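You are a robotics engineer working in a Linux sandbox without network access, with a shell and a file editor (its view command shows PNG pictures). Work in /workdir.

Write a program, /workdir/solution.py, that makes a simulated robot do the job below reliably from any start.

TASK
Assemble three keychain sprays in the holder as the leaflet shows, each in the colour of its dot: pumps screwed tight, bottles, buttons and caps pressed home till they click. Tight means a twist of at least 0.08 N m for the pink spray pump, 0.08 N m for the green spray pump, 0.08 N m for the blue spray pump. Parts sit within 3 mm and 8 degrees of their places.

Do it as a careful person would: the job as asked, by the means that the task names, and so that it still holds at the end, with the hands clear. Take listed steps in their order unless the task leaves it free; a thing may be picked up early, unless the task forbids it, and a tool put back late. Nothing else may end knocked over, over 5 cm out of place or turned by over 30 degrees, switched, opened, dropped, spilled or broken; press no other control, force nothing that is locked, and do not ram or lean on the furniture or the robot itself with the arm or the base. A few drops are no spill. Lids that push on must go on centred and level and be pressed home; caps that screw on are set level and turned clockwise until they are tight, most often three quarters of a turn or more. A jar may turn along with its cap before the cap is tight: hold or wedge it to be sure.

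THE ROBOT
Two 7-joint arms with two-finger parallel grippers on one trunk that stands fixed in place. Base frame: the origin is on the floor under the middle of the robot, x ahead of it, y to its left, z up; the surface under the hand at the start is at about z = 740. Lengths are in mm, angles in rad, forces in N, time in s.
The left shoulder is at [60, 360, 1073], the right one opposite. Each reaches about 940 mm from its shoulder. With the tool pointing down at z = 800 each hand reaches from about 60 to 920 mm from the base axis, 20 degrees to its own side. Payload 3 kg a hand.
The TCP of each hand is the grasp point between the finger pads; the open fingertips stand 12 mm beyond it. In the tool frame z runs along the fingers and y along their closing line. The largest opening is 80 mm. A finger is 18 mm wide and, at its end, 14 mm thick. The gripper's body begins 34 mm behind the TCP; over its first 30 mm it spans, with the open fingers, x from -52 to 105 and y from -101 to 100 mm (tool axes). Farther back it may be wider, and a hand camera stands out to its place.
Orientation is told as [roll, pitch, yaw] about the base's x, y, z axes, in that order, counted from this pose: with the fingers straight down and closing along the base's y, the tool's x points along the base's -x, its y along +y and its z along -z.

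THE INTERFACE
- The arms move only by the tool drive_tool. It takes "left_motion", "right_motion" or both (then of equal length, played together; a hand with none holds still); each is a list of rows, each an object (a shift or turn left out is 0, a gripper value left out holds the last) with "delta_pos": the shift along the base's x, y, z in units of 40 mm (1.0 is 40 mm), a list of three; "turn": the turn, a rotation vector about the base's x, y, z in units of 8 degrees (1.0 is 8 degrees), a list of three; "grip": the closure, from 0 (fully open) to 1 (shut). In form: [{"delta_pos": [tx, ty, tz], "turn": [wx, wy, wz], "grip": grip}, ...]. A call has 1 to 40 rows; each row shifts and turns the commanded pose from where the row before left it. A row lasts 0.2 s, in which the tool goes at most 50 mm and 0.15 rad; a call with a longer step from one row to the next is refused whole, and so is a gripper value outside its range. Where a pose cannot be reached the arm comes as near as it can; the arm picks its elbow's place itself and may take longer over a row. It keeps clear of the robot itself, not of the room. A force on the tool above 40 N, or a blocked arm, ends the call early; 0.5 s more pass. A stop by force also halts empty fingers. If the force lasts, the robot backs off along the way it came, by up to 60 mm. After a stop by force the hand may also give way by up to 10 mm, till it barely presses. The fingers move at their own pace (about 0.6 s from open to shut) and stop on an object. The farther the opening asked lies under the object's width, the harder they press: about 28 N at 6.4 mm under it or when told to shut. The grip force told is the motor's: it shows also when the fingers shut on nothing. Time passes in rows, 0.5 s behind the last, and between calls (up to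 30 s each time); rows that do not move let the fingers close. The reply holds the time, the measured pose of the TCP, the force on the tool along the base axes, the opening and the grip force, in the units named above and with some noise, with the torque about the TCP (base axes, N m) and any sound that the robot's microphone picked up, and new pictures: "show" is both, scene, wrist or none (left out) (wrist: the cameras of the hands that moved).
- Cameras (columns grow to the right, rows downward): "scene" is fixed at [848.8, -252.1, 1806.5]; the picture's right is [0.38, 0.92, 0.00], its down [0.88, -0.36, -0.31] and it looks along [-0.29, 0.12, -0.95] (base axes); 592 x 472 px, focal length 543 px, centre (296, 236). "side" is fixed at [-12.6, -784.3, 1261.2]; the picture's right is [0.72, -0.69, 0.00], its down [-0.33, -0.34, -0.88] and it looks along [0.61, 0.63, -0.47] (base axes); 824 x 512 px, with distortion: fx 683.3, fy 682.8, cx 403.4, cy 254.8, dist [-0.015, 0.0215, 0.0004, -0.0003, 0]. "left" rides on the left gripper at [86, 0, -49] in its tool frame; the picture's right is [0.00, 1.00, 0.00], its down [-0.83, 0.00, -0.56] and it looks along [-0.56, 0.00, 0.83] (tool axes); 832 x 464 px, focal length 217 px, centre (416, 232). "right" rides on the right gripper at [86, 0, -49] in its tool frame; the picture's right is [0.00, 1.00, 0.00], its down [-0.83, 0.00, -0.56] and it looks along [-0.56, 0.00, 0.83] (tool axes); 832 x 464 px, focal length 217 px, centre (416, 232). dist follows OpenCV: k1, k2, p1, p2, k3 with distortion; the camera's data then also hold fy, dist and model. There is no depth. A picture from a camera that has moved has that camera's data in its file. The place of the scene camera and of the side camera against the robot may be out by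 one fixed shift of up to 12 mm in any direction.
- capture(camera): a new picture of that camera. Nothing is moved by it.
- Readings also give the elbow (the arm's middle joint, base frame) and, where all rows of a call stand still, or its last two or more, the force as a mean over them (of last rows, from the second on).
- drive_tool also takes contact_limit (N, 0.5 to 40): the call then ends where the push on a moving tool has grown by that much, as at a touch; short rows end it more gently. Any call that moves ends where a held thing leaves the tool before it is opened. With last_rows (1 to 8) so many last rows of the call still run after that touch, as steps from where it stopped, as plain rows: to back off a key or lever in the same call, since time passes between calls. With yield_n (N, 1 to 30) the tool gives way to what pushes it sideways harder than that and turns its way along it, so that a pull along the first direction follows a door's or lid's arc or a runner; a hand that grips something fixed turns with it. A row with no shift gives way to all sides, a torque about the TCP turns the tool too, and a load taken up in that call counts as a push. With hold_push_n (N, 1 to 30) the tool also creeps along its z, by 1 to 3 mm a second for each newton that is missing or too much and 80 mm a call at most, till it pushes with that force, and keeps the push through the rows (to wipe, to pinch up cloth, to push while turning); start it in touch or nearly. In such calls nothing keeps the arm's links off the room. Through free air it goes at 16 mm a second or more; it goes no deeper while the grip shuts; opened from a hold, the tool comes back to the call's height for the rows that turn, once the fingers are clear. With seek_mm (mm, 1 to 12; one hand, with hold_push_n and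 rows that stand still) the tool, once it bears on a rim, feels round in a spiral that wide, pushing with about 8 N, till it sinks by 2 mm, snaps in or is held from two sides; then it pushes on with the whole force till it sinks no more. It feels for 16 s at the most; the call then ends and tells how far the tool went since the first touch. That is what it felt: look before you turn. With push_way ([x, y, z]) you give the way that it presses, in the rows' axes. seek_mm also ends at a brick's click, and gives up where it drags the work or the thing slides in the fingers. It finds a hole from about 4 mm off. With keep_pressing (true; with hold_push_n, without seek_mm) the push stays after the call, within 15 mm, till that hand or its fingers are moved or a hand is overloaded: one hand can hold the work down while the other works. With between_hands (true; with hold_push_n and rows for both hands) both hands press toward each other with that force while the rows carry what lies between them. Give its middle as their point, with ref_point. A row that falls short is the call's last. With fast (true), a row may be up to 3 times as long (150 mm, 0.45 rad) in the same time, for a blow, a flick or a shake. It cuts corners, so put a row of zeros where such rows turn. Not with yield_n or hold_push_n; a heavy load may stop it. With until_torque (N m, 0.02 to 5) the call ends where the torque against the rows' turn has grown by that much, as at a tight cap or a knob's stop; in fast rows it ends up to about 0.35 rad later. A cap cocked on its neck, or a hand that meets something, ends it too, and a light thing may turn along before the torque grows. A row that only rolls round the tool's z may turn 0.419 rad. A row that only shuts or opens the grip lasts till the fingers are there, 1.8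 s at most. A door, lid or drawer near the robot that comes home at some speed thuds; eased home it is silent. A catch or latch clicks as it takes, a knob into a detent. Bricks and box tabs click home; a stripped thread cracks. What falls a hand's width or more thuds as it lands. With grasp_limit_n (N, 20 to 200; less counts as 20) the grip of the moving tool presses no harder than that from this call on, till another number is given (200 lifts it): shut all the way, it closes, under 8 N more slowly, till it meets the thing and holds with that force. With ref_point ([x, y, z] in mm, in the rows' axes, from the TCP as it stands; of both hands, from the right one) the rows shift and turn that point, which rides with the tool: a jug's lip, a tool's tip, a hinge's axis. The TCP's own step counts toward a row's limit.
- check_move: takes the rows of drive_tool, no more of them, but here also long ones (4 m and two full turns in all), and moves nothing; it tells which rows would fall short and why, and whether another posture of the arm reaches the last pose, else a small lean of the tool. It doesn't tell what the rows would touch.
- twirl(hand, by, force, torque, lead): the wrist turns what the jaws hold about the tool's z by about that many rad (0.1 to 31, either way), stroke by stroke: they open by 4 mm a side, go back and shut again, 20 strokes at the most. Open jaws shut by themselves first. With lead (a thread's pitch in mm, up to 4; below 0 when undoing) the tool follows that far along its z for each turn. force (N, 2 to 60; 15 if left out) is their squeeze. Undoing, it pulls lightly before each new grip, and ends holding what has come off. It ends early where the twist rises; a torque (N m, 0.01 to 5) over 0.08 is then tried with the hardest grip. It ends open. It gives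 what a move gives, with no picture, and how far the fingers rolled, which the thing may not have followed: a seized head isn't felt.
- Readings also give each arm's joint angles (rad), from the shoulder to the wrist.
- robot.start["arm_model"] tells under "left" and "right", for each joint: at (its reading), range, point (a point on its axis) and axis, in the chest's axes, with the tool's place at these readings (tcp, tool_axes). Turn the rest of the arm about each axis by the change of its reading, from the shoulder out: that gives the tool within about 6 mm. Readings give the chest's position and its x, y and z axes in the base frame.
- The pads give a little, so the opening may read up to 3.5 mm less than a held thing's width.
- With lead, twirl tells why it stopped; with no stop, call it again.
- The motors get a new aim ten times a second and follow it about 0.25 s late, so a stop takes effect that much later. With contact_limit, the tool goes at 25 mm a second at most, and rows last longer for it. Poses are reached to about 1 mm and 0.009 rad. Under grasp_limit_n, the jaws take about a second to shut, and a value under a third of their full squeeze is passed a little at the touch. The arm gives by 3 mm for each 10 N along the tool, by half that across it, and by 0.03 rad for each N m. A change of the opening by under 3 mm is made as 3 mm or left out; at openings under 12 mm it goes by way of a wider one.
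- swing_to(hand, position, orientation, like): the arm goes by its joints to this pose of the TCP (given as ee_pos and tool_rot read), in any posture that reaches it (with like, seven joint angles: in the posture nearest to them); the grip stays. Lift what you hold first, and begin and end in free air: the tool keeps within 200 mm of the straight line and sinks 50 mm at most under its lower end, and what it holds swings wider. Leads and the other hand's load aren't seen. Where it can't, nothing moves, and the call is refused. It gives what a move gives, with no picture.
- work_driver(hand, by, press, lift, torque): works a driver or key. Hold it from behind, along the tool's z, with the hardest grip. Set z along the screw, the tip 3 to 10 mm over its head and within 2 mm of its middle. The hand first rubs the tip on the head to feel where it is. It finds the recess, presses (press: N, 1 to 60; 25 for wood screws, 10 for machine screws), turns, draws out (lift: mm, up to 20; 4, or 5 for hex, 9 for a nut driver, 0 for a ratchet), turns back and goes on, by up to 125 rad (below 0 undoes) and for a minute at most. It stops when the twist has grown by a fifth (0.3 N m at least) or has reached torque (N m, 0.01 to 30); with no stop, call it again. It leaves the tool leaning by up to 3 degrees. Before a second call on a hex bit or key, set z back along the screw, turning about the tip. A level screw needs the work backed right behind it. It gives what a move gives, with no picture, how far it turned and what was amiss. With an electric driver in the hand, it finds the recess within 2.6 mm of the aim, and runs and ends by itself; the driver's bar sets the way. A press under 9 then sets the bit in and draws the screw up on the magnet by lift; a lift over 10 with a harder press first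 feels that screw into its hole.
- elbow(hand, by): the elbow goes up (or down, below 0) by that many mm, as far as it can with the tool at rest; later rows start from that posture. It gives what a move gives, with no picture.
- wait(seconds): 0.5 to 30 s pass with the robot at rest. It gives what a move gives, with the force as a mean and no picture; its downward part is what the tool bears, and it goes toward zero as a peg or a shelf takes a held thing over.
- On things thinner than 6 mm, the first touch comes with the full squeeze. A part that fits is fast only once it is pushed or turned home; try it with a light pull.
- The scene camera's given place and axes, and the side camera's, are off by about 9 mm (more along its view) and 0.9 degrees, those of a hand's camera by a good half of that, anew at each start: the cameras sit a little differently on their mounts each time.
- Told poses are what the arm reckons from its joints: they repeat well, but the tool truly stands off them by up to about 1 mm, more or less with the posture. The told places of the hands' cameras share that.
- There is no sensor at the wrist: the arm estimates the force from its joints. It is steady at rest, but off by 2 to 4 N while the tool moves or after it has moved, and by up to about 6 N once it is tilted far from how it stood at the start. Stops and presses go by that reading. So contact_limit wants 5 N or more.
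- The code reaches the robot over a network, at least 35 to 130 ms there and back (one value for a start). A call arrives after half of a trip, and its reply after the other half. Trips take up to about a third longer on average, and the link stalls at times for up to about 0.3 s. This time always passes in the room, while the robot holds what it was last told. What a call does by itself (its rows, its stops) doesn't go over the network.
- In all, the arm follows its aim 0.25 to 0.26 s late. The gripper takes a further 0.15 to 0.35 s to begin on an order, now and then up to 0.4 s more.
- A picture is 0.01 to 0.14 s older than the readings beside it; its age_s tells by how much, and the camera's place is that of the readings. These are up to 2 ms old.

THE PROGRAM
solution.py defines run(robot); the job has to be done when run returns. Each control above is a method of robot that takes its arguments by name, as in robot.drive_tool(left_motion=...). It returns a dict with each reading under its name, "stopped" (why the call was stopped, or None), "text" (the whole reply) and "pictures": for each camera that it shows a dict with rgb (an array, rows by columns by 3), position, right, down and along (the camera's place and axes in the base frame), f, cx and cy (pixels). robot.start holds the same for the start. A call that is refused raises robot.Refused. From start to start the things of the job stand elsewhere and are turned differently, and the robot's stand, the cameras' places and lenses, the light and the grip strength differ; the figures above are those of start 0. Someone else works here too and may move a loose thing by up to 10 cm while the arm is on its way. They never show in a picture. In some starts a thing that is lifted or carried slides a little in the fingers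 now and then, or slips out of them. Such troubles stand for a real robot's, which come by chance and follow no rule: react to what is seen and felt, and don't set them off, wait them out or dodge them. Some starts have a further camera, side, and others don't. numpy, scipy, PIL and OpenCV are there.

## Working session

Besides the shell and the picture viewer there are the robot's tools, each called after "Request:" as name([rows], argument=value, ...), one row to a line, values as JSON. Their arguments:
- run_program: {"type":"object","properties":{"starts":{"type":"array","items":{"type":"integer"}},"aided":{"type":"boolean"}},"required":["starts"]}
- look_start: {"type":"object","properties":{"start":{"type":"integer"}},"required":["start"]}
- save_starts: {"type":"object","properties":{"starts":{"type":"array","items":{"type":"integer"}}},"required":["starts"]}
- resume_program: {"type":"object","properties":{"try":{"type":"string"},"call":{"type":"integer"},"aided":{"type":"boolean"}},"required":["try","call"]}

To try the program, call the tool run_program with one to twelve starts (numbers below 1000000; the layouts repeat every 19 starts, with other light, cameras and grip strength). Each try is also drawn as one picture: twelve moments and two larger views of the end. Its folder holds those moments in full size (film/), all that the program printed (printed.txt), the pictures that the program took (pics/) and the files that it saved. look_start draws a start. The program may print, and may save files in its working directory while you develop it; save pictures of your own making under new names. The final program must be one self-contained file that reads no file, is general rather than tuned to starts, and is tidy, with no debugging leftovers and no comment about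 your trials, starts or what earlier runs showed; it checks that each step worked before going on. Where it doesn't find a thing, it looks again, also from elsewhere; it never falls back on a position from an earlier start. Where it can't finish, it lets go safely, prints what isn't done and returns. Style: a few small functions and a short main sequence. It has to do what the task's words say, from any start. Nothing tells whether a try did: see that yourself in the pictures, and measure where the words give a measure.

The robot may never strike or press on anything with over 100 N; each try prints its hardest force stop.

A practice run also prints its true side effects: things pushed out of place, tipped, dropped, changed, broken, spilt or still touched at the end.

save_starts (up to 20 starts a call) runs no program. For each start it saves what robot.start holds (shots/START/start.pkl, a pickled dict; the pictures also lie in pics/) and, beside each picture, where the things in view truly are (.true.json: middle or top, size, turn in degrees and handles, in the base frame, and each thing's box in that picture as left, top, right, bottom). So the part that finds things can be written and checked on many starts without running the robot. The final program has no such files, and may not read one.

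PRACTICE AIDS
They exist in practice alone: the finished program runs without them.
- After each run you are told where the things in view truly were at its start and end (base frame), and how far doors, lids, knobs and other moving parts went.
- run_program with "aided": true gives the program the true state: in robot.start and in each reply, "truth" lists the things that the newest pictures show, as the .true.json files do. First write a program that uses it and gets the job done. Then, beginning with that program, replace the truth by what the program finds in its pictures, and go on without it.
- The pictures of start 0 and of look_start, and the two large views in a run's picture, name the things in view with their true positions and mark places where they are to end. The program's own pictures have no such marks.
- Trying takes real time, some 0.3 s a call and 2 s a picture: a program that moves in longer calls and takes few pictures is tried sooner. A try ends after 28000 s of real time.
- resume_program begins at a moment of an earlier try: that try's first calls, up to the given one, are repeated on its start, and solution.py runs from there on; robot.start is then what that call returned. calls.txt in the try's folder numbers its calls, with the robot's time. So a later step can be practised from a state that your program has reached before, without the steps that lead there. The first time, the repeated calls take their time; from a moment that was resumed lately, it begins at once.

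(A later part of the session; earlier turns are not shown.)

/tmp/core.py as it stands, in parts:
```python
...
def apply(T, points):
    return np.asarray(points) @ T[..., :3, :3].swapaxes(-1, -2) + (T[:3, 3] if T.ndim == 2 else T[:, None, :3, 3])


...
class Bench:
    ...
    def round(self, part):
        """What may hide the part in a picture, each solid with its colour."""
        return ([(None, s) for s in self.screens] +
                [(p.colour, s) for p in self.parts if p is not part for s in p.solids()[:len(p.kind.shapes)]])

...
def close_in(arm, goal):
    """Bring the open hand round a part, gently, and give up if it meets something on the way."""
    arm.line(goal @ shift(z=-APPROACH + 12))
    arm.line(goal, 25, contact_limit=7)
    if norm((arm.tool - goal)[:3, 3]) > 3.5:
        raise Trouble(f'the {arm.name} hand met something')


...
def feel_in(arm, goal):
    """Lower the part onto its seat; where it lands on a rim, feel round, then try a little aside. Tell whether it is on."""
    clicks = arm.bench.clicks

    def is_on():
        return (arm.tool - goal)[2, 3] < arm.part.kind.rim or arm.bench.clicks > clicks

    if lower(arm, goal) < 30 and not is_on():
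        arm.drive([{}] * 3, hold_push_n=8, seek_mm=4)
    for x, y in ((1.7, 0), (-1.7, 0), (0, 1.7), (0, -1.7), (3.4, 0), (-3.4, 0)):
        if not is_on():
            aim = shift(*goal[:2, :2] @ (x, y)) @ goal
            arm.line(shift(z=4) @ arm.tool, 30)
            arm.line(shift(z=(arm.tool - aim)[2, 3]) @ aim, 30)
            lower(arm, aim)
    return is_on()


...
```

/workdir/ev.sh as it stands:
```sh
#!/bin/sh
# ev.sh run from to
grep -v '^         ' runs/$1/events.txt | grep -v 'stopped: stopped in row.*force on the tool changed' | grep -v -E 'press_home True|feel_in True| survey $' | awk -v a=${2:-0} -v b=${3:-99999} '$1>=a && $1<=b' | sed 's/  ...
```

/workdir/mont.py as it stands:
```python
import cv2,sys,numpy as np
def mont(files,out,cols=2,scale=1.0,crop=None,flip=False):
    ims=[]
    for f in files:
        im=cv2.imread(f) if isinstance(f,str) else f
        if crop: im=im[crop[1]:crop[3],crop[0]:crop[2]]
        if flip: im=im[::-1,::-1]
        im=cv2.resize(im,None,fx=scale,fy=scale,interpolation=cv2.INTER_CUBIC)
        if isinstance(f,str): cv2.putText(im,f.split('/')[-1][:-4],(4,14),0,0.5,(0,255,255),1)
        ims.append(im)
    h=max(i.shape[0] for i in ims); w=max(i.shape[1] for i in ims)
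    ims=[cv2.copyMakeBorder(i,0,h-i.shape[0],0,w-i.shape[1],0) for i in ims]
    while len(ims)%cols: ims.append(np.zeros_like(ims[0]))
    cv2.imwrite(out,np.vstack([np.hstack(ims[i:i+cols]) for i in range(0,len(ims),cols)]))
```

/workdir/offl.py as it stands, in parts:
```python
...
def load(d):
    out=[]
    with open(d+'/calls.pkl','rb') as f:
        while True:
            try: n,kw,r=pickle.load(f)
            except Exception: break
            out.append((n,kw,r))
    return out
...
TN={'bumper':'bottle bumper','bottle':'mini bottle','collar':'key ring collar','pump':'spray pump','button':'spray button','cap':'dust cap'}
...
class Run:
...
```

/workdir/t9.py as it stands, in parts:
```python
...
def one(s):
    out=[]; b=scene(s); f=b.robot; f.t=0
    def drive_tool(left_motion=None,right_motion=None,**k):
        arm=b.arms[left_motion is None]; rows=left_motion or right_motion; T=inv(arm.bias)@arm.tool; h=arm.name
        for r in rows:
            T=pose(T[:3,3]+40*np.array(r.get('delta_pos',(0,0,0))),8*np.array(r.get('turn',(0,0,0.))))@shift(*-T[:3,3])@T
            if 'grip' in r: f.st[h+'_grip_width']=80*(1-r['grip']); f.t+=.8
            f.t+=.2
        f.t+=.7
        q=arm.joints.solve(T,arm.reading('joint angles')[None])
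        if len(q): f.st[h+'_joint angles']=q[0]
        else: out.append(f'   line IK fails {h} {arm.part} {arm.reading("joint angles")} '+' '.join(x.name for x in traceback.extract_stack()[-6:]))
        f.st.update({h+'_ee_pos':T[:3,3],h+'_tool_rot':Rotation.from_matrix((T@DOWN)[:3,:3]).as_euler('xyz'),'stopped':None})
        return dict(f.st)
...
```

Request:
run_program(starts=[38,39,42,45,48,53,54,56], aided=true)

```text
start 38: the program ran to its end; ended at 1339 s after 806 calls; force stops 0; side effects: none; picture: runs/014_start38/film.png
truly, at the start (base frame, mm): pink bottle bumper middle [554.0, 93.0, 759.0], turned -150.0 degrees; pink key ring collar middle [543.0, 301.0, 762.0], turned -180.0 degrees; green bottle bumper middle [605.0, 328.0, 759.0], turned -78.0 degrees; green key ring collar middle [543.0, 161.0, 762.0], turned -180.0 degrees; blue bottle bumper middle [608.0, 238.0, 759.0], turned -13.0 degrees; blue key ring collar middle [543.0, 231.0, 762.0], turned -180.0 degrees; pink mini bottle middle [465.0, 3.0, 764.0], turned -180.0 degrees; pink spray pump middle [557.0, -564.0, 751.0], turned -139.0 degrees; pink spray button middle [559.0, -159.0, 754.0], turned -73.0 degrees; pink dust cap middle [636.0, -436.0, 760.0], turned 125.0 degrees; green mini bottle middle [735.0, 175.0, 765.0], turned -11.0 degrees; green spray pump middle [758.0, -6.0, 760.0], turned -66.0 degrees; green spray button middle [716.0, -452.0, 746.0], turned 178.0 degrees; green dust cap middle [484.0, -381.0, 760.0], turned 144.0 degrees; blue mini bottle middle [682.0, 221.0, 765.0], turned 57.0 degrees; blue spray pump middle [778.0, -345.0, 760.0], turned -47.0 degrees
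truly, at the end (base frame, mm): pink bottle bumper middle [640.0, 37.0, 769.0], turned -90.0 degrees; pink key ring collar middle [627.0, 37.0, 829.0], turned 180.0 degrees; green bottle bumper middle [640.0, -43.0, 769.0], turned -90.0 degrees; green key ring collar middle [627.0, -44.0, 829.0], turned 180.0 degrees; blue bottle bumper middle [639.0, -123.0, 769.0], turned 0.0 degrees; blue key ring collar middle [628.0, -122.0, 830.0], turned -180.0 degrees; pink mini bottle middle [640.0, 37.0, 802.0], turned -90.0 degrees; pink spray pump middle [640.0, 37.0, 814.0], turned -151.0 degrees; pink spray button middle [640.0, 37.0, 861.0], turned -94.0 degrees; pink dust cap middle [640.0, 37.0, 860.0], turned 124.0 degrees; green mini bottle middle [640.0, -43.0, 802.0], turned -180.0 degrees; green spray pump middle [640.0, -43.0, 814.0], turned -90.0 degrees; green spray button middle [640.0, -43.0, 861.0], turned -99.0 degrees; green dust cap middle [640.0, -43.0, 860.0], turned 144.0 degrees; blue mini bottle middle [639.0, -123.0, 802.0], turned -180.0 degrees; blue spray pump middle [639.0, -123.0, 814.0], turned -90.0 degrees
calls 806 t 1339.1

start 39: the program ran to its end; ended at 1241 s after 724 calls; force stops 0; side effects: none; picture: runs/014_start39/film.png
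truly, at the start (base frame, mm): pink bottle bumper middle [699.0, 248.0, 759.0], turned 5.0 degrees; pink key ring collar middle [493.0, 301.0, 762.0], turned -180.0 degrees; green bottle bumper middle [611.0, 170.0, 759.0], turned 74.0 degrees; green key ring collar middle [493.0, 161.0, 762.0], turned -180.0 degrees; blue bottle bumper middle [497.0, -107.0, 759.0], turned -64.0 degrees; blue key ring collar middle [493.0, 231.0, 762.0], turned -180.0 degrees; pink mini bottle middle [595.0, 342.0, 765.0], turned 82.0 degrees; pink spray pump middle [433.0, -252.0, 760.0], turned 147.0 degrees; pink spray button middle [652.0, -146.0, 754.0], turned -46.0 degrees; pink dust cap middle [606.0, -257.0, 760.0], turned 151.0 degrees; green mini bottle middle [453.0, 385.0, 757.0], turned 86.0 degrees; green spray pump middle [684.0, -2.0, 760.0], turned 19.0 degrees; green spray button middle [447.0, -430.0, 754.0], turned -158.0 degrees; green dust cap middle [514.0, 15.0, 760.0], turned 93.0 degrees; blue mini bottle middle [529.0, 352.0, 765.0], turned 102.0 degrees; blue spray pump middle [528.0, -263.0, 760.0], turned 26.0 degrees
truly, at the end (base frame, mm): pink bottle bumper middle [591.0, 36.0, 769.0], turned 0.0 degrees; pink key ring collar middle [578.0, 35.0, 829.0], turned 180.0 degrees; green bottle bumper middle [592.0, -44.0, 769.0], turned 90.0 degrees; green key ring collar middle [581.0, -44.0, 830.0], turned -180.0 degrees; blue bottle bumper middle [591.0, -123.0, 769.0], turned -90.0 degrees; blue key ring collar middle [579.0, -124.0, 830.0], turned 179.0 degrees; pink mini bottle middle [591.0, 36.0, 802.0], turned 90.0 degrees; pink spray pump middle [591.0, 36.0, 814.0], turned -88.0 degrees; pink spray button middle [591.0, 36.0, 861.0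], turned -90.0 degrees; pink dust cap middle [591.0, 36.0, 860.0], turned 150.0 degrees; green mini bottle middle [592.0, -44.0, 802.0], turned -90.0 degrees; green spray pump middle [592.0, -44.0, 814.0], turned -86.0 degrees; green spray button middle [592.0, -44.0, 861.0], turned -91.0 degrees; green dust cap middle [592.0, -44.0, 860.0], turned -177.0 degrees; blue mini bottle middle [591.0, -123.0, 802.0], turned -180.0 degrees; blue spray pump middle [591.0, -123.0, 814.0], turned -86.0 degrees
calls 724 t 1240.9

start 42: the program ran to its end; ended at 1700 s after 999 calls; force stops 0; side effects: spray cover pink is still touched; picture: runs/014_start42/film.png
truly, at the start (base frame, mm): pink bottle bumper middle [464.0, 511.0, 758.0], turned -178.0 degrees; pink key ring collar middle [443.0, 451.0, 762.0], turned 180.0 degrees; green bottle bumper middle [630.0, 373.0, 759.0], turned -89.0 degrees; green key ring collar middle [443.0, 311.0, 762.0], turned -180.0 degrees; blue bottle bumper middle [640.0, 293.0, 759.0], turned -100.0 degrees; blue key ring collar middle [443.0, 381.0, 762.0], turned 180.0 degrees; pink mini bottle middle [358.0, 404.0, 761.0], turned -180.0 degrees; pink spray pump middle [634.0, -297.0, 760.0], turned 74.0 degrees; pink spray button middle [376.0, 31.0, 754.0], turned -47.0 degrees; pink dust cap middle [468.0, -321.0, 751.0], turned -10.0 degrees; green mini bottle middle [403.0, 497.0, 765.0], turned -39.0 degrees; green spray pump middle [428.0, -127.0, 760.0], turned 154.0 degrees; green spray button middle [639.0, -31.0, 754.0], turned 52.0 degrees; green dust cap middle [528.0, -129.0, 760.0], turned -40.0 degrees; blue mini bottle middle [617.0, 220.0, 765.0], turned -116.0 degrees; blue spray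 pump middle [465.0, -2.0, 764.0], turned 161.0 degrees
truly, at the end (base frame, mm): pink bottle bumper middle [541.0, 184.0, 769.0], turned -92.0 degrees; pink key ring collar middle [530.0, 184.0, 830.0], turned -179.0 degrees; green bottle bumper middle [539.0, 105.0, 769.0], turned 178.0 degrees; green key ring collar middle [527.0, 106.0, 830.0], turned 178.0 degrees; blue bottle bumper middle [536.0, 25.0, 769.0], turned -92.0 degrees; blue key ring collar middle [525.0, 25.0, 831.0], turned 178.0 degrees; pink mini bottle middle [541.0, 184.0, 802.0], turned 88.0 degrees; pink spray pump middle [541.0, 184.0, 814.0], turned -72.0 degrees; pink spray button middle [541.0, 184.0, 861.0], turned -91.0 degrees; pink dust cap middle [545.0, 185.0, 879.0], turned -45.0 degrees; green mini bottle middle [539.0, 105.0, 802.0], turned 178.0 degrees; green spray pump middle [539.0, 105.0, 814.0], turned -99.0 degrees; green spray button middle [539.0, 105.0, 861.0], turned -84.0 degrees; green dust cap middle [528.0, -129.0, 760.0], turned -40.0 degrees; blue mini bottle middle [536.0, 26.0, 804.0], turned 179.0 degrees; blue spray pump middle [536.0, 26.0, 816.0], turned 18.0 degrees
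Trouble: 32 is not a number from 1 to 30
Trouble: the left arm has no free way
n line
    return bool(self.drive([row] * count, **options)['stopped'])
                ~~~~~~~~~~^^^^^^^^^^^^^^^^^^^^^^^^^^
  File "solution.py", line 478, in drive
    return self.call('drive_tool', **{f'{self.name}_motion': rows}, **options)
           ~~~~~~~~~^^^^^^^^^^^^^^^^^^^^^^^^^^^^^^^^^^^^^^^^^^^^^^^^^^^^^^^^^^
  File "solution.py", line 466, in call
    reply = getattr(self.robot, control)(**arguments)
  File "solution.py", line 1587, in call
    if s.t > 1700: raise RuntimeError('dev time limit')
                   ^^^^^^^^^^^^^^^^^^^^^^^^^^^^^^^^^^^^
RuntimeError: dev time limit

calls 1000 t 1700.1

start 45: the program ran to its end; ended at 1700 s after 1031 calls; force stops 0; side effects: none; picture: runs/014_start45/film.png
truly, at the start (base frame, mm): pink bottle bumper middle [505.0, 35.0, 759.0], turned -149.0 degrees; pink key ring collar middle [493.0, 301.0, 762.0], turned -180.0 degrees; green bottle bumper middle [674.0, 6.0, 759.0], turned 86.0 degrees; green key ring collar middle [493.0, 161.0, 762.0], turned -180.0 degrees; blue bottle bumper middle [439.0, 48.0, 759.0], turned -93.0 degrees; blue key ring collar middle [493.0, 231.0, 762.0], turned -180.0 degrees; pink mini bottle middle [513.0, 99.0, 765.0], turned 19.0 degrees; pink spray pump middle [636.0, -228.0, 760.0], turned 128.0 degrees; pink spray button middle [452.0, -2.0, 754.0], turned 48.0 degrees; pink dust cap middle [697.0, -191.0, 760.0], turned -12.0 degrees; green mini bottle middle [686.0, 96.0, 765.0], turned -13.0 degrees; green spray pump middle [500.0, -22.0, 760.0], turned 129.0 degrees; green spray button middle [476.0, -195.0, 754.0], turned -119.0 degrees; green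 dust cap middle [515.0, -381.0, 760.0], turned -80.0 degrees; blue mini bottle middle [561.0, 199.0, 765.0], turned -93.0 degrees; blue spray pump middle [677.0, -143.0, 760.0], turned 54.0 degrees
truly, at the end (base frame, mm): pink bottle bumper middle [593.0, 34.0, 769.0], turned 179.0 degrees; pink key ring collar middle [581.0, 33.0, 830.0], turned -180.0 degrees; green bottle bumper middle [592.0, -45.0, 769.0], turned 89.0 degrees; green key ring collar middle [579.0, -46.0, 830.0], turned -179.0 degrees; blue bottle bumper middle [590.0, -126.0, 769.0], turned -91.0 degrees; blue key ring collar middle [578.0, -126.0, 830.0], turned 179.0 degrees; pink mini bottle middle [593.0, 34.0, 802.0], turned 89.0 degrees; pink spray pump middle [593.0, 34.0, 814.0], turned -89.0 degrees; pink spray button middle [593.0, 34.0, 861.0], turned -89.0 degrees; pink dust cap middle [593.0, 34.0, 860.0], turned -12.0 degrees; green mini bottle middle [592.0, -45.0, 802.0], turned 179.0 degrees; green spray pump middle [592.0, -45.0, 814.0], turned -79.0 degrees; green spray button middle [592.0, -45.0, 861.0], turned -89.0 degrees; green dust cap middle [592.0, -45.0, 860.0], turned -81.0 degrees; blue mini bottle middle [590.0, -126.0, 802.0], turned 180.0 degrees; blue spray pump middle [590.0, -126.0, 814.0], turned -91.0 degrees
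Trouble: the blue bottle slipped out of the hand
Trouble: the blue cap does not go on
Trouble: the blue cap does not go on
joints
    return self.call('swing_to', hand=self.name, position=tool[:3, 3].tolist(), orientation=angles.tolist(),
           ~~~~~~~~~^^^^^^^^^^^^^^^^^^^^^^^^^^^^^^^^^^^^^^^^^^^^^^^^^^^^^^^^^^^^^^^^^^^^^^^^^^^^^^^^^^^^^^^^
                     like=posture.tolist())['stopped']
                     ^^^^^^^^^^^^^^^^^^^^^^
  File "solution.py", line 466, in call
    reply = getattr(self.robot, control)(**arguments)
  File "solution.py", line 1587, in call
    if s.t > 1700: raise RuntimeError('dev time limit')
                   ^^^^^^^^^^^^^^^^^^^^^^^^^^^^^^^^^^^^
RuntimeError: dev time limit

calls 1032 t 1700.2

start 48: the program ran to its end; ended at 1701 s after 1029 calls; force stops 0; side effects: spray button blue on the floor; picture: runs/014_start48/film.png
truly, at the start (base frame, mm): pink bottle bumper middle [568.0, 30.0, 759.0], turned 30.0 degrees; pink key ring collar middle [593.0, 351.0, 762.0], turned -180.0 degrees; green bottle bumper middle [713.0, 387.0, 759.0], turned 52.0 degrees; green key ring collar middle [593.0, 211.0, 762.0], turned -180.0 degrees; blue bottle bumper middle [706.0, 272.0, 759.0], turned 56.0 degrees; blue key ring collar middle [593.0, 281.0, 762.0], turned -180.0 degrees; pink mini bottle middle [782.0, 404.0, 765.0], turned 94.0 degrees; pink spray pump middle [517.0, -232.0, 751.0], turned 161.0 degrees; pink spray button middle [622.0, -107.0, 754.0], turned -89.0 degrees; pink dust cap middle [740.0, -168.0, 760.0], turned -108.0 degrees; green mini bottle middle [800.0, 3.0, 765.0], turned -93.0 degrees; green spray pump middle [598.0, -51.0, 760.0], turned 61.0 degrees; green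 spray button middle [605.0, -378.0, 754.0], turned 134.0 degrees; green dust cap middle [688.0, -356.0, 760.0], turned -159.0 degrees; blue mini bottle middle [548.0, 162.0, 765.0], turned 171.0 degrees; blue spray pump middle [772.0, -102.0, 760.0], turned -66.0 degrees
truly, at the end (base frame, mm): pink bottle bumper middle [691.0, 86.0, 769.0], turned 89.0 degrees; pink key ring collar middle [678.0, 86.0, 830.0], turned 180.0 degrees; green bottle bumper middle [691.0, 7.0, 769.0], turned 0.0 degrees; green key ring collar middle [680.0, 8.0, 830.0], turned -180.0 degrees; blue bottle bumper middle [691.0, -74.0, 769.0], turned 90.0 degrees; blue key ring collar middle [678.0, -74.0, 829.0], turned -180.0 degrees; pink mini bottle middle [691.0, 86.0, 802.0], turned 89.0 degrees; pink spray pump middle [691.0, 86.0, 814.0], turned -32.0 degrees; pink spray button middle [691.0, 86.0, 861.0], turned -82.0 degrees; pink dust cap middle [726.0, -247.0, 760.0], turned -112.0 degrees; green mini bottle middle [691.0, 7.0, 802.0], turned -180.0 degrees; green spray pump middle [691.0, 7.0, 814.0], turned -86.0 degrees; green spray button middle [691.0, 7.0, 861.0], turned -89.0 degrees; green dust cap middle [688.0, -356.0, 760.0], turned -159.0 degrees; blue mini bottle middle [691.0, -74.0, 802.0], turned -180.0 degrees; blue spray pump middle [691.0, -74.0, 814.0], turned -101.0 degrees
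Trouble: there is no room to put the blue button down
Trouble: there is no room to put the blue button down
Trouble: the pink collar slipped out of the hand
Trouble: the blue button was not found
Trouble: the blue button was not found
Trouble: the blue button was not found
Trouble: the blue button was not found
Trouble: the blue button was not found
Trouble: the blue button was not found
Trouble: the blue button was not found
Trouble: the blue button was not found
joints
    return self.call('swing_to', hand=self.name, position=tool[:3, 3].tolist(), orientation=angles.tolist(),
           ~~~~~~~~~^^^^^^^^^^^^^^^^^^^^^^^^^^^^^^^^^^^^^^^^^^^^^^^^^^^^^^^^^^^^^^^^^^^^^^^^^^^^^^^^^^^^^^^^
                     like=posture.tolist())['stopped']
                     ^^^^^^^^^^^^^^^^^^^^^^
  File "solution.py", line 466, in call
    reply = getattr(self.robot, control)(**arguments)
  File "solution.py", line 1587, in call
    if s.t > 1700: raise RuntimeError('dev time limit')
                   ^^^^^^^^^^^^^^^^^^^^^^^^^^^^^^^^^^^^
RuntimeError: dev time limit

calls 1030 t 1701.2

start 53: the program ran to its end; ended at 1700 s after 1057 calls; force stops 0; side effects: none; picture: runs/014_start53/film.png
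truly, at the start (base frame, mm): pink bottle bumper middle [526.0, 37.0, 759.0], turned 111.0 degrees; pink key ring collar middle [593.0, 351.0, 762.0], turned -180.0 degrees; green bottle bumper middle [558.0, 140.0, 759.0], turned -104.0 degrees; green key ring collar middle [593.0, 211.0, 762.0], turned -180.0 degrees; blue bottle bumper middle [559.0, -29.0, 759.0], turned -36.0 degrees; blue key ring collar middle [593.0, 281.0, 762.0], turned -180.0 degrees; pink mini bottle middle [604.0, 72.0, 765.0], turned 110.0 degrees; pink spray pump middle [826.0, -96.0, 751.0], turned -6.0 degrees; pink spray button middle [587.0, 27.0, 754.0], turned -136.0 degrees; pink dust cap middle [757.0, -134.0, 760.0], turned 166.0 degrees; green mini bottle middle [681.0, 296.0, 765.0], turned 25.0 degrees; green spray pump middle [744.0, -399.0, 760.0], turned -158.0 degrees; green spray button middle [543.0, -350.0, 754.0], turned -42.0 degrees; green dust cap middle [503.0, -101.0, 751.0], turned -90.0 degrees; blue mini bottle middle [849.0, 264.0, 757.0], turned 17.0 degrees; blue spray pump middle [620.0, -313.0, 760.0], turned 123.0 degrees
truly, at the end (base frame, mm): pink bottle bumper middle [691.0, 87.0, 769.0], turned 88.0 degrees; pink key ring collar middle [678.0, 87.0, 829.0], turned 178.0 degrees; green bottle bumper middle [691.0, 7.0, 769.0], turned -90.0 degrees; green key ring collar middle [678.0, 7.0, 829.0], turned 180.0 degrees; blue bottle bumper middle [691.0, -74.0, 769.0], turned -89.0 degrees; blue key ring collar middle [680.0, -75.0, 830.0], turned -180.0 degrees; pink mini bottle middle [691.0, 87.0, 802.0], turned 88.0 degrees; pink spray pump middle [691.0, 87.0, 814.0], turned -39.0 degrees; pink spray button middle [691.0, 87.0, 861.0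], turned -85.0 degrees; pink dust cap middle [691.0, 87.0, 860.0], turned 166.0 degrees; green mini bottle middle [691.0, 7.0, 802.0], turned 180.0 degrees; green spray pump middle [691.0, 7.0, 814.0], turned -95.0 degrees; green spray button middle [691.0, 7.0, 861.0], turned -88.0 degrees; green dust cap middle [727.0, 246.0, 760.0], turned 13.0 degrees; blue mini bottle middle [691.0, -74.0, 802.0], turned 91.0 degrees; blue spray pump middle [691.0, -74.0, 814.0], turned -86.0 degrees
Trouble: the green button is not where it was
Trouble: the green cap does not go on
joints
    return self.call('swing_to', hand=self.name, position=tool[:3, 3].tolist(), orientation=angles.tolist(),
           ~~~~~~~~~^^^^^^^^^^^^^^^^^^^^^^^^^^^^^^^^^^^^^^^^^^^^^^^^^^^^^^^^^^^^^^^^^^^^^^^^^^^^^^^^^^^^^^^^
                     like=posture.tolist())['stopped']
                     ^^^^^^^^^^^^^^^^^^^^^^
  File "solution.py", line 466, in call
    reply = getattr(self.robot, control)(**arguments)
  File "solution.py", line 1587, in call
    if s.t > 1700: raise RuntimeError('dev time limit')
                   ^^^^^^^^^^^^^^^^^^^^^^^^^^^^^^^^^^^^
RuntimeError: dev time limit

calls 1058 t 1700.2

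start 54: the program ran to its end; ended at 1403 s after 845 calls; force stops 0; side effects: none; picture: runs/014_start54/film.png
truly, at the start (base frame, mm): pink bottle bumper middle [428.0, 488.0, 759.0], turned 172.0 degrees; pink key ring collar middle [493.0, 451.0, 762.0], turned -180.0 degrees; green bottle bumper middle [421.0, 270.0, 758.0], turned -129.0 degrees; green key ring collar middle [493.0, 311.0, 762.0], turned -180.0 degrees; blue bottle bumper middle [692.0, 190.0, 759.0], turned -4.0 degrees; blue key ring collar middle [493.0, 381.0, 762.0], turned -180.0 degrees; pink mini bottle middle [669.0, 30.0, 765.0], turned 166.0 degrees; pink spray pump middle [577.0, -120.0, 760.0], turned 52.0 degrees; pink spray button middle [457.0, -183.0, 754.0], turned 120.0 degrees; pink dust cap middle [457.0, 146.0, 760.0], turned -87.0 degrees; green mini bottle middle [480.0, 503.0, 765.0], turned 85.0 degrees; green spray pump middle [618.0, -266.0, 760.0], turned 146.0 degrees; green spray button middle [722.0, -82.0, 747.0], turned -88.0 degrees; green dust cap middle [665.0, -291.0, 760.0], turned -146.0 degrees; blue mini bottle middle [458.0, 200.0, 765.0], turned 142.0 degrees; blue spray pump middle [456.0, -49.0, 760.0], turned 127.0 degrees
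truly, at the end (base frame, mm): pink bottle bumper middle [591.0, 186.0, 769.0], turned -179.0 degrees; pink key ring collar middle [580.0, 186.0, 830.0], turned -179.0 degrees; green bottle bumper middle [591.0, 106.0, 769.0], turned -89.0 degrees; green key ring collar middle [579.0, 106.0, 830.0], turned -179.0 degrees; blue bottle bumper middle [591.0, 26.0, 769.0], turned 1.0 degrees; blue key ring collar middle [579.0, 26.0, 830.0], turned -178.0 degrees; pink mini bottle middle [591.0, 186.0, 802.0], turned 91.0 degrees; pink spray pump middle [591.0, 186.0, 814.0], turned -85.0 degrees; pink spray button middle [591.0, 186.0, 861.0], turned -92.0 degrees; pink dust cap middle [591.0, 186.0, 860.0], turned -88.0 degrees; green mini bottle middle [591.0, 106.0, 802.0], turned -179.0 degrees; green spray pump middle [591.0, 106.0, 814.0], turned -92.0 degrees; green spray button middle [591.0, 106.0, 861.0], turned -90.0 degrees; green dust cap middle [591.0, 106.0, 860.0], turned -115.0 degrees; blue mini bottle middle [591.0, 26.0, 802.0], turned -178.0 degrees; blue spray pump middle [591.0, 26.0, 814.0], turned -89.0 degrees
calls 845 t 1402.5

start 56: the program ran to its end; ended at 1532 s after 913 calls; force stops 0; side effects: none; picture: runs/014_start56/film.png
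truly, at the start (base frame, mm): pink bottle bumper middle [556.0, -15.0, 759.0], turned -38.0 degrees; pink key ring collar middle [543.0, 301.0, 762.0], turned -180.0 degrees; green bottle bumper middle [544.0, 59.0, 759.0], turned -21.0 degrees; green key ring collar middle [543.0, 161.0, 762.0], turned -180.0 degrees; blue bottle bumper middle [512.0, -112.0, 759.0], turned 175.0 degrees; blue key ring collar middle [543.0, 231.0, 762.0], turned -180.0 degrees; pink mini bottle middle [485.0, 69.0, 765.0], turned -4.0 degrees; pink spray pump middle [747.0, -509.0, 752.0], turned 132.0 degrees; pink spray button middle [677.0, -363.0, 754.0], turned 148.0 degrees; pink dust cap middle [566.0, -200.0, 760.0], turned 82.0 degrees; green mini bottle middle [731.0, 40.0, 765.0], turned 115.0 degrees; green spray pump middle [744.0, -208.0, 760.0], turned -93.0 degrees; green spray button middle [668.0, -414.0, 754.0], turned 149.0 degrees; green dust cap middle [736.0, -153.0, 760.0], turned 95.0 degrees; blue mini bottle middle [477.0, 203.0, 765.0], turned 164.0 degrees; blue spray pump middle [544.0, -285.0, 760.0], turned 173.0 degrees
truly, at the end (base frame, mm): pink bottle bumper middle [640.0, 37.0, 769.0], turned 0.0 degrees; pink key ring collar middle [630.0, 37.0, 830.0], turned -180.0 degrees; green bottle bumper middle [640.0, -43.0, 769.0], turned 0.0 degrees; green key ring collar middle [628.0, -43.0, 830.0], turned -180.0 degrees; blue bottle bumper middle [640.0, -123.0, 769.0], turned 180.0 degrees; blue key ring collar middle [629.0, -123.0, 830.0], turned -179.0 degrees; pink mini bottle middle [640.0, 37.0, 802.0], turned 90.0 degrees; pink spray pump middle [640.0, 37.0, 814.0], turned 91.0 degrees; pink spray button middle [640.0, 37.0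, 861.0], turned -92.0 degrees; pink dust cap middle [640.0, 37.0, 860.0], turned 83.0 degrees; green mini bottle middle [640.0, -43.0, 802.0], turned -180.0 degrees; green spray pump middle [640.0, -43.0, 814.0], turned -88.0 degrees; green spray button middle [640.0, -43.0, 861.0], turned -86.0 degrees; green dust cap middle [640.0, -43.0, 860.0], turned 83.0 degrees; blue mini bottle middle [640.0, -123.0, 802.0], turned 180.0 degrees; blue spray pump middle [640.0, -123.0, 814.0], turned -88.0 degrees
Trouble: the fingers missed the green pump
Trouble: the blue bumper is not where it was
calls 913 t 1531.9
```

View /workdir/runs/014_start38/film.png

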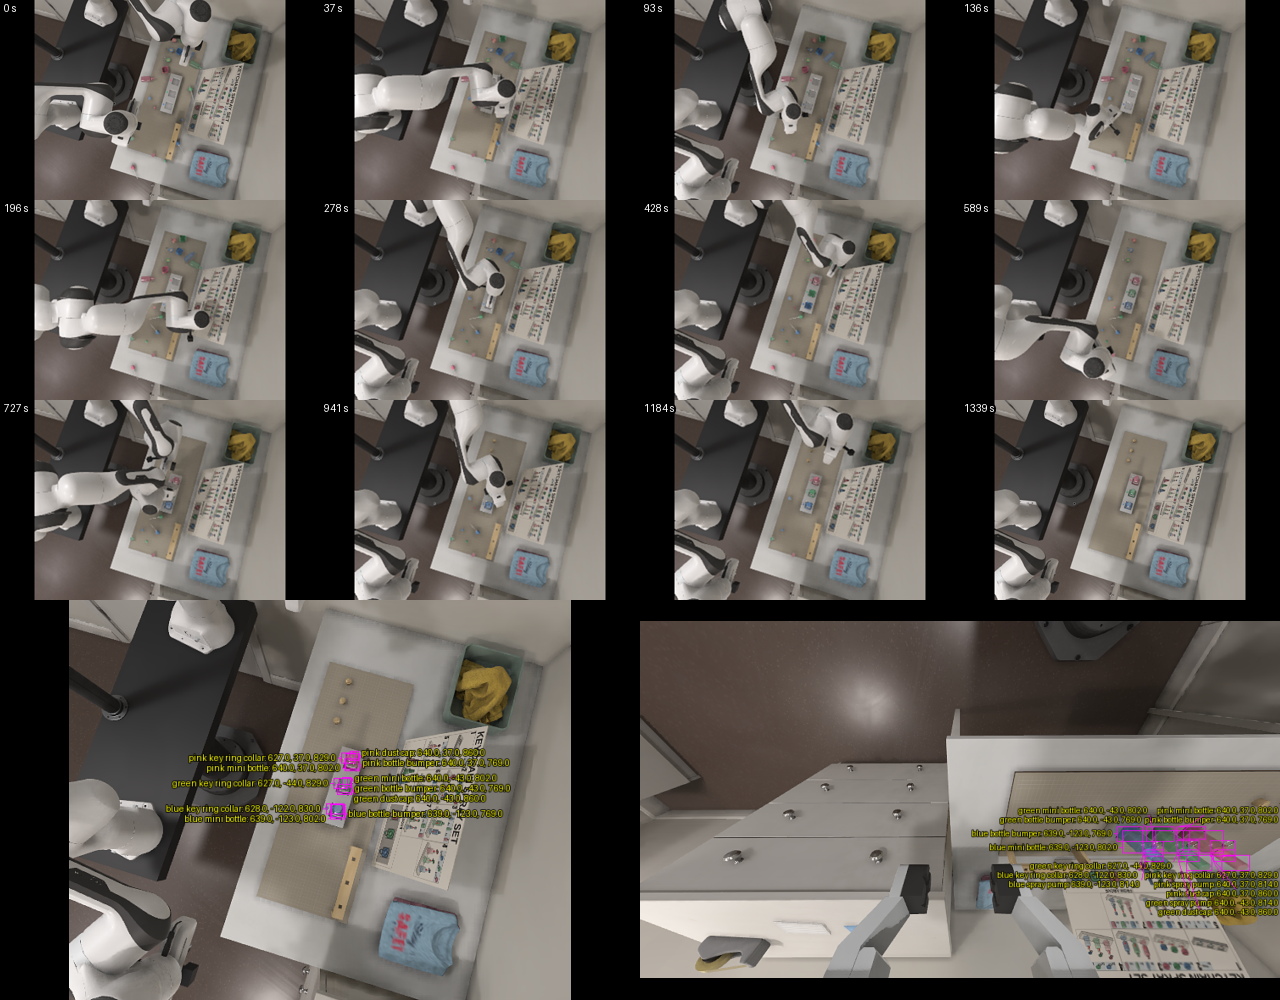

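```bash
cd /workdir && ./ev.sh 014_start42 380 | grep -v -E "inspect|orient.*True" | tail -75
```

```text
 583 937 lower green pump over 2.0 F [2.3 -0.2 0.2] 
 586 939 stopped: the twist at the wrist rose to the torque asked for
 586 990 screw_tight True z 2.1 
 588 991 fit_part DONE green pump err [2.8 0.1 1.0] tilt 0/0 
 605 1018 take blue pump left pass cost 2.6 w 1.1 
 613 1028 measure_hold blue pump left share 0.58 d(tool) [-0.7 -0.2 1.3] [0.0 0.7 -0.0] err [0.1 1.1 -1.1] tilt 44/44 
 621 1040 hand_over blue pump to right w 23.0 
 628 1050 measure_hold blue pump right share 0.54 d(tool) [2.1 -0.3 -0.6] [-0.0 0.5 0.0] err [3.1 -0.3 -2.0] tilt 1/0 
 631 1056 lower blue pump over 8.2 F [-1.0 0.9 3.1] 
 634 1058 stopped: the twist at the wrist rose to the torque asked for
 634 1120 screw_tight True z -0.5 
 636 1121 fit_part DONE blue pump err [4.7 0.1 0.0] tilt 0/0 
 653 1147 take pink button left fit cost 0.2 w 12.1 
 655 1149 measure_hold pink button left share 0.45 d(tool) [0.0 -0.0 -0.0] [0.0 0.0 1.3] err [-1.4 0.3 -0.4] tilt 0/0 yaw -178/-90.0 
 658 1151 heard: snap
 658 1154 lower pink button over 0.2 F [-0.3 -1.0 -2.2] 
 658 1154 press True F [-0.3 -1.0 -2.2] z 869.5 
 661 1156 fit_part DONE pink button err [-0.1 0.1 0.0] tilt 0/0 yaw 180/-92.0 
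 677 1177 take green button right fit cost 0.2 w 12.2 
 681 1184 measure_hold green button right share 0.50 d(tool) [-0.1 -0.3 0.0] [-0.0 0.0 -36.1] err [1.7 -0.4 -0.5] tilt 0/0 yaw 144/-120.0 
 684 1189 lower green button over 0.5 F [-0.4 0.2 1.6] 
 685 1189 heard: snap
 685 1191 press True F [-2.3 -1.7 11.6] z 867.5 
 688 1194 fit_part DONE green button err [1.8 0.1 0.0] tilt 0/0 yaw 180/-84.0 
 711 1232 take blue button left fit cost 1.6 w 12.1 
 713 1233 measure_hold blue button left share 0.43 d(tool) [0.0 -0.2 -0.0] [0.0 -0.0 34.5] 
 716 1238 lower blue button over 5.8 F [2.3 -1.4 1.4] 
 720 1258 lower blue button over 5.8 F [-0.3 -1.7 2.4] 
 723 1262 lower blue button over -1.0 F [0.0 -1.1 -0.7] 
 726 1266 heard: pop
 727 1269 press False F [-0.2 -1.0 27.5] z 866.1 
 728 1269 heard: thud
 733 1277 lower None over -5.3 F [0.5 -2.8 1.0] 
 778 1352 TROUBLE the left arm has no free way
 830 1439 take blue button left move cost 5.5 w 11.8 
 835 1448 lower blue button over -1.4 F [1.5 -0.4 3.7] 
 837 1450 set_down left 
 852 1470 take blue button left pass cost 2.8 w 11.5 
 861 1482 measure_hold blue button left share 0.46 d(tool) [-1.2 -0.6 0.1] [0.0 -0.8 0.0] 
 869 1494 hand_over blue button to right w 11.5 
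 874 1502 lower blue button over -1.8 F [1.4 -0.3 1.6] 
 876 1504 set_down right 
 890 1522 take blue button right fit cost 0.2 w 12.1 
 894 1529 measure_hold blue button right share 0.52 d(tool) [0.0 -0.0 0.0] [0.0 0.0 -0.0] 
 897 1533 lower blue button over 7.2 F [0.0 0.0 0.8] 
 901 1553 lower blue button over 7.2 F [-0.2 0.1 0.5] 
 904 1556 lower blue button over 7.1 F [0.6 1.1 2.0] 
 907 1559 lower blue button over 7.2 F [0.6 -0.3 0.4] 
 910 1562 lower blue button over 7.1 F [-0.2 -0.3 1.7] 
 913 1566 lower blue button over 2.4 F [0.4 -0.2 2.1] 
 914 1566 heard: snap
 914 1567 press True F [-0.3 0.3 11.4] z 869.2 
 917 1570 fit_part DONE blue button 
 937 1602 take pink cap right pass cost 2.2 w 20.8 
 944 1610 measure_hold pink cap right share 0.69 d(tool) [-0.2 -0.6 -1.0] [-0.0 0.0 0.0] err [-0.5 0.4 0.5] tilt 45/135 
 952 1622 hand_over pink cap to left w 20.8 
 955 1626 measure_hold pink cap left share 0.62 d(tool) [0.0 0.0 0.0] [0.0 0.0 0.0] err [0.7 0.7 0.1] tilt 0/180 
 957 1629 lower pink cap over 19.6 F [0.5 -2.6 2.1] 
 961 1648 lower pink cap over 19.6 F [0.1 -1.9 1.1] 
 964 1651 lower pink cap over 19.8 F [0.2 -0.6 1.7] 
 967 1654 lower pink cap over 19.6 F [0.4 -1.2 1.6] 
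 970 1657 lower pink cap over 19.9 F [0.0 0.1 -0.3] 
 973 1660 lower pink cap over 19.8 F [0.0 -0.9 0.4] 
 976 1662 lower pink cap over 19.7 F [0.9 -0.1 0.9] 
 976 1662 feel_in False [3.0 0.2 19.7] 
 978 1664 measure_hold pink cap left share 0.63 d(tool) [0.0 0.0 0.0] [0.0 -0.0 -0.0] err [0.1 0.0 0.2] tilt 0/180 
 980 1666 lower pink cap over 19.7 F [-0.4 0.0 1.4] 
 984 1686 lower pink cap over 19.8 F [0.8 -0.9 2.2] 
 987 1689 lower pink cap over 19.6 F [-0.3 -1.2 1.7] 
 990 1692 lower pink cap over 19.7 F [0.0 -3.2 1.6] 
 993 1694 lower pink cap over 19.9 F [0.9 -2.8 1.5] 
 996 1697 lower pink cap over 19.6 F [-0.5 -0.1 0.2] 
 999 1700 lower pink cap over 19.6 F [0.0 0.7 1.3] 
 999 1700 feel_in False [4.7 -0.3 19.6] 
1000 1700 Traceback (most recent call last):
```

```bash
cd /workdir && export OMP_NUM_THREADS=1 OPENBLAS_NUM_THREADS=1 && cat > t26.py <<'E'
# when do seated bumpers/bottles move?
from offl import *
for d in sorted(glob.glob('runs/'+sys.argv[1]+'*')):
    C=load(d); ev=open(d+'/events.txt').read().split('\n')
    done={}
    for l in ev:
        w=l.split()
        if 'DONE' in w and len(w)>5 and w[5] in('bumper','bottle'): done[w[4]+' '+TN[w[5]]]=int(w[0])
    last={}
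    for i,(n,kw,r) in enumerate(C):
        ch=[]
        for t in r.get('truth',[]):
            k=t['name']
            if k in done and i>=done[k]:
                x=np.r_[t['centre'],t['tilt']]
                if k in last and (np.abs(x-last[k])>=(2,2,2,3)).any(): ch.append(f"{k.split()[0][0]}{k.split()[-1][:3]}{np.int_(x-last[k])}"); last[k]=x
                last.setdefault(k,x)
        if ch:
            h=kw.get('hand') or kw.get('camera') or ('left' if 'left_motion' in kw else 'right')
            e=[l for l in ev if l.split() and l.split()[0].isdigit() and int(l.split()[0])>=i and 'stopped' not in l and 'heard' not in l][:1]
            print(d[-2:],i,n[:5],{k[:7]:v for k,v in kw.items() if k in('hold_push_n','seek_mm','contact_limit')},' '.join(ch).replace('  ',' ').replace('[ ','['),'|',' '.join(e[0].split()[2:7]) if e else '')
E
python t26.py 014 | cut -c1-170
```

```text
38 205 drive {'hold_pu': 8, 'seek_mm': 4} pbum[0 -2 0 0] gbum[-2 -1 0 0] | feel_in True [-1.8 2.0 -0.3]
38 372 drive {'contact': 6} bbum[1 -1 1 4] | lower blue bottle over 14.2
38 373 drive {'hold_pu': 8, 'seek_mm': 4} bbum[0 0 -1 -4] | feel_in True [-0.9 -1.1 0.0]
38 751 drive {'hold_pu': 12} pbum[2 0 0 1] | press True F [-3.4 0.2
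38 802 drive {} bbot[-2 0 1 1] | fit_part DONE blue cap
39 290 drive {'contact': 6} gbum[-1 0 2 6] | lower green bottle over 1.6
39 291 drive {'contact': 6} gbum[1 0 -2 -6] | lower green bottle over 1.6
39 557 drive {'contact': 6} bbot[-2 0 1 1] | lower blue pump over 3.3
39 639 drive {'contact': 6} bbot[2 0 0 -1] | lower blue button over 0.3
42 245 drive {'contact': 6} pbum[-1 -1 1 5] | lower pink bottle over 0.9
42 246 drive {'contact': 6} pbum[0 1 -1 -5] | lower pink bottle over 0.9
42 301 drive {'contact': 6} gbum[-1 -1 1 4] | lower green bottle over 15.6
42 302 drive {'hold_pu': 8, 'seek_mm': 4} gbum[2 1 3 8] | lower green bottle over 12.9
42 304 drive {} gbum[0 -1 1 4] | lower green bottle over 12.9
42 307 drive {} gbum[-2 0 -2 -6] | lower green bottle over 11.6
42 310 drive {} gbum[1 0 2 -1] | lower green bottle over 12.2
42 311 drive {} gbum[-1 0 0 5] | lower green bottle over 12.2
42 314 drive {} gbum[-1 -1 1 3] | lower green bottle over 12.5
42 315 drive {} gbum[3 2 -1 -3] | lower green bottle over 12.5
42 318 drive {} gbum[-1 -1 -2 -3] | lower green bottle over 15.7
42 322 drive {} gbum[0  1 -3 -11] | lower green bottle over 0.2
42 327 drive {} gbum[-1 0 1 3] | fit_part DONE green bottle err
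42 328 drive {} gbum[0 0 -1 -3] | fit_part DONE green bottle err
42 379 drive {'contact': 6} bbum[0 -1 2 5] | lower blue bottle over 15.0
42 380 drive {'hold_pu': 8, 'seek_mm': 4} pbum[0 -2 0 0] gbum[-2 -2 0 0] bbum[-6 -1 -2 -4] pbot[0 -2 0 0] gbot[-2 -2 0 0] | feel_in True [-8.1 -1.1 0.2]
42 658 drive {'contact': 6} pbot[2 1 1 1] | lower pink button over 0.2
42 685 drive {'hold_pu': 12} gbot[1 2 0 1] | press True F [-2.3 -1.7
42 734 drive {'hold_pu': 16} bbot[2 0 0 1] | survey
42 737 drive {} bbot[-3 -2 2 4] | survey
42 738 drive {} bbot[2 2 0 -5] | survey
42 915 drive {} bbot[0 2 0 0] | fit_part DONE blue button
42 980 drive {'contact': 6} pbum[2 0 0 0] | lower pink cap over 19.7
45 187 drive {'hold_pu': 8, 'seek_mm': 4} pbum[3 -3 0 1] gbum[1 -4 0 0] bbum[-1 -3 0 0] | feel_in True [0.6 0.4 -0.1]
45 236 drive {'contact': 6} gbum[-1 1 1 3] | lower green bottle over 15.3
45 237 drive {'hold_pu': 8, 'seek_mm': 4} gbum[1 0 -1 -3] | feel_in True [1.9 -1.9 0.5]
45 341 drive {'hold_pu': 8, 'seek_mm': 4} bbum[1 2 6 19] | lower blue bottle over 5.4
45 342 drive {} bbum[0 -1 -3 -8] | lower blue bottle over 5.4
45 343 drive {} bbum[0 -1  4 -10] | lower blue bottle over 5.4
45 345 drive {'contact': 6} bbum[0 0 -4 0] | lower blue bottle over 5.4
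45 346 drive {'hold_pu': 12} bbum[0 0 -3 -1] | press True F [-4.8 -1.1
45 522 drive {'contact': 6} gbot[-2 0 1 1] | lower green pump over 2.5
45 572 drive {'contact': 6} bbum[0 1 4 1] bbot[-1 1 4 1] | lower blue pump over 6.6
45 573 drive {} bbum[0 0 -4 -1] bbot[1 0 -4 -1] | screw_tight True z 1.9
45 627 drive {'contact': 6} gbot[2 0 0 -1] | lower green button over -0.0
45 737 drive {} bbot[-2 0 1 1] | lower blue cap over 19.9
45 1028 drive {} pbum[0 0 1 3] pbot[-1 2 2 4] | fit_part DONE pink cap err
45 1029 drive {} pbum[1 -1 -1 -4] pbot[2 -3 -2 -4] | fit_part DONE pink cap err
48 329 drive {'contact': 6} pbum[0 0 2 5] | lower pink bottle over 1.5
48 330 drive {'contact': 6} pbum[0 0 -2 -5] | lower pink bottle over 1.5
48 659 drive {'contact': 6} gbot[-2 0 1 1] | lower green pump over 3.3
48 782 drive {'hold_pu': 12} gbot[2 1 -1 0] | press True F [-1.0 -2.0
53 300 drive {} gbum[1 0 2 7] | fit_part DONE green bottle err
53 301 drive {} gbum[-1 0 -2 -7] | fit_part DONE green bottle err
53 343 drive {'contact': 6} bbum[-1 -2 2 7] | lower blue bottle over 1.4
53 344 drive {'contact': 6} bbum[0 1 -2 -7] | lower blue bottle over 1.4
53 566 drive {'contact': 6} bbot[-2 0 1 2] | lower blue pump over 4.5
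53 567 drive {} bbot[2 0 -1 -2] | screw_tight True z 0.9
56 343 drive {'contact': 6} pbum[0 0 1 3] | lower pink bottle over 1.4
56 344 drive {'contact': 6} pbum[0 0 -1 -3] | lower pink bottle over 1.4
56 393 drive {'hold_pu': 8, 'seek_mm': 4} gbum[-2 0 0 0] | feel_in True [-3.1 0.8 -0.8]
56 673 twirl {} bbum[-2 1 0 0] | screw_tight True z 0.9
56 796 drive {'contact': 6} gbot[2 0 1 1] | lower green button over 1.0
```

```bash
cd /workdir && export OMP_NUM_THREADS=1 OPENBLAS_NUM_THREADS=1 && cat > t27.py <<'E'
# at each first lowering: held part's true offset from the true target, and my errors
from offl import *
import re
UNDER={'bumper':None,'bottle':'bumper','collar':'bottle','pump':'bottle','button':'pump','cap':'pump'}
rows=[]
for d in sorted(glob.glob('runs/'+sys.argv[1]+'*')):
    R=Run(d); ev=[l.split() for l in open(d+'/events.txt') if l.split() and l.split()[0].isdigit()]
    for k,w in enumerate(ev):
        if w[2]=='measure_hold':
            nx=next((x for x in ev[k+1:] if x[2] in('lower','hand_over','TROUBLE','measure_hold')),None)
            if not nx or nx[2]!='lower': continue
            n=int(w[0]); c,kind,h=w[3],w[4],w[5]; l=R.L[max(m for m in R.L if m<=n)]
            i=next(i for i in range(n,n+9) if 'contact_limit' in R.C[i][1]); r=R.C[i-1][2]; T={t['name']:t for t in r['truth']}
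            p=T.get(c+' '+TN[kind]); u=T.get(c+' '+TN[UNDER[kind]]) if UNDER[kind] else None
            if not p: continue
            seat=apply(l['holder'],(0,l['dots'][c][1],0))[:2]
            pc=np.array(p['centre'][:2])+(12.5*(kind=='collar'),0)
            rows.append((kind,f"{d[-2:]}{h[0]} {n} {c[0]} part-seat {(pc-seat).round(1)} t{p['tilt']} y{(p['yaw']+45)%90-45:.0f}"+(f" under-seat {(u['centre'][:2]-seat).round(1)} t{u['tilt']} y{(u['yaw']+45)%90-45:.0f}" if u else '')+f" over {nx[6]}"))
for k,s in sorted(rows,key=first):
    if k in sys.argv[2:]: print(k[:3],' '.join(s.split()).replace('[ ','[').replace('. ',' '))
E
python t27.py 014 bumper bottle
```

```text
bot 38l 250 p part-seat [0.1 0.6] t0 y-1 under-seat [-1.9 1.6] t0 y0 over 15.4
bot 38r 319 g part-seat [0.3 0.6] t1 y0 under-seat [-1.7 1.6] t0 y-1 over 0.4
bot 38r 370 b part-seat [0.4 1.6] t1 y-1 under-seat [-1.6 1.6] t0 y0 over 14.2
bot 39r 241 p part-seat [-0.6 -0.9] t1 y-1 under-seat [-0.6 1.1] t0 y1 over 1.3
bot 39r 288 g part-seat [-0.6 0.1] t2 y0 under-seat [-0.6 0.1] t0 y0 over 1.6
bot 39r 336 b part-seat [-0.5 1.1] t0 y0 under-seat [-0.5 1.1] t0 y0 over 1.3
bot 42r 243 p part-seat [0.1 0.9] t1 y0 under-seat [0.1 0.9] t0 y1 over 0.9
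bot 42r 299 g part-seat [-0.8 -1.1] t2 y1 under-seat [0.2 0.9] t0 y0 over 15.6
bot 42r 377 b part-seat [1.3 0.9] t0 y-5 under-seat [-0.7 0.9] t0 y1 over 15.0
bot 45r 184 p part-seat [-0 0.4] t1 y0 under-seat [-2 2.4] t0 y1 over 14.6
bot 45r 234 g part-seat [0.1 1.4] t1 y0 under-seat [1.1 -1.6] t0 y0 over 15.3
bot 45r 338 b part-seat [0.3 2.4] t0 y0 under-seat [0.3 -1.6] t0 y0 over 16.3
bot 48r 327 p part-seat [0.1 -0.7] t1 y0 under-seat [0.1 0.3] t0 y0 over 1.5
bot 48l 378 g part-seat [-0 -1.7] t1 y0 under-seat [-0 -0.7] t0 y0 over 16.3
bot 48r 428 b part-seat [-0.2 0.3] t0 y0 under-seat [-0.2 -0.7] t0 y0 over 1.0
bot 53r 244 p part-seat [-0.8 -0 ] t0 y-1 under-seat [-0.8 1 ] t0 y1 over 2.1
bot 53r 294 g part-seat [-0.8 -0 ] t1 y0 under-seat [0.2 1 ] t0 y0 over 2.1
bot 53l 341 b part-seat [0.2 -1 ] t1 y0 under-seat [0.2 1 ] t0 y0 over 1.4
bot 54r 245 p part-seat [-0.1 -0.2] t1 y1 under-seat [-0.1 0.8] t0 y0 over 0.1
bot 54r 304 g part-seat [-0.2 -0.2] t1 y0 under-seat [0.8 -0.2] t0 y0 over 1.1
bot 54r 352 b part-seat [0.8 0.8] t0 y0 under-seat [-0.2 -0.2] t0 y-1 over 0.7
bot 56r 341 p part-seat [0.3 -0.6] t1 y0 under-seat [-0.7 -0.6] t0 y0 over 1.4
bot 56r 390 g part-seat [0.1 0.4] t1 y-1 under-seat [-0.9 0.4] t0 y0 over 14.4
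bot 56r 439 b part-seat [-1.1 2.4] t0 y-1 under-seat [-2.1 -0.6] t0 y0 over 16.0
bum 38l 153 p part-seat [-0.9 3.6] t1 y0 over 5.9
bum 38l 176 g part-seat [-0.7 -0.4] t3 y0 over 8.0
bum 38l 201 b part-seat [0.4 0.6] t0 y0 over 9.7
bum 39l 144 p part-seat [1.4 0.1] t1 y0 over 6.2
bum 39l 167 g part-seat [-0.6 1.1] t0 y-1 over 0.1
bum 39r 192 b part-seat [-0.5 1.1] t0 y0 over 6.4
bum 42l 144 p part-seat [0.1 1.9] t1 y0 over 5.5
bum 42l 167 g part-seat [-0.8 0.9] t1 y1 over 5.6
bum 42l 195 b part-seat [0.3 -0.1] t0 y0 over -0.2
bum 45l 93 p part-seat [-0 3.4] t1 y1 over 5.1
bum 45l 116 g part-seat [0.1 0.4] t0 y1 over 7.6
bum 45l 140 b part-seat [-0.7 3.4] t1 y1 over 4.4
bum 48l 239 p part-seat [-0.9 -0.7] t0 y0 over 0.5
bum 48l 261 g part-seat [-0 1.3] t0 y0 over -0.4
bum 48l 283 b part-seat [-0.2 -0.7] t0 y0 over 0.2
bum 53l 148 p part-seat [-0.8 -0 ] t1 y1 over 7.1
bum 53l 171 g part-seat [-0.8 1 ] t0 y0 over 0.2
bum 53r 196 b part-seat [-0.8 1 ] t0 y0 over -0.2
bum 54l 151 p part-seat [-0.1 -1.2] t1 y0 over 0.1
bum 54l 177 g part-seat [-0.2 0.8] t4 y-1 over 2.9
bum 54l 199 b part-seat [0.8 0.8] t0 y0 over 6.6
bum 56r 207 p part-seat [0.3 -0.6] t0 y0 over 0.2
bum 56l 232 g part-seat [0.1 0.4] t0 y0 over 0.2
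bum 56r 295 b part-seat [-1.1 -0.6] t0 y0 over 0.3
```

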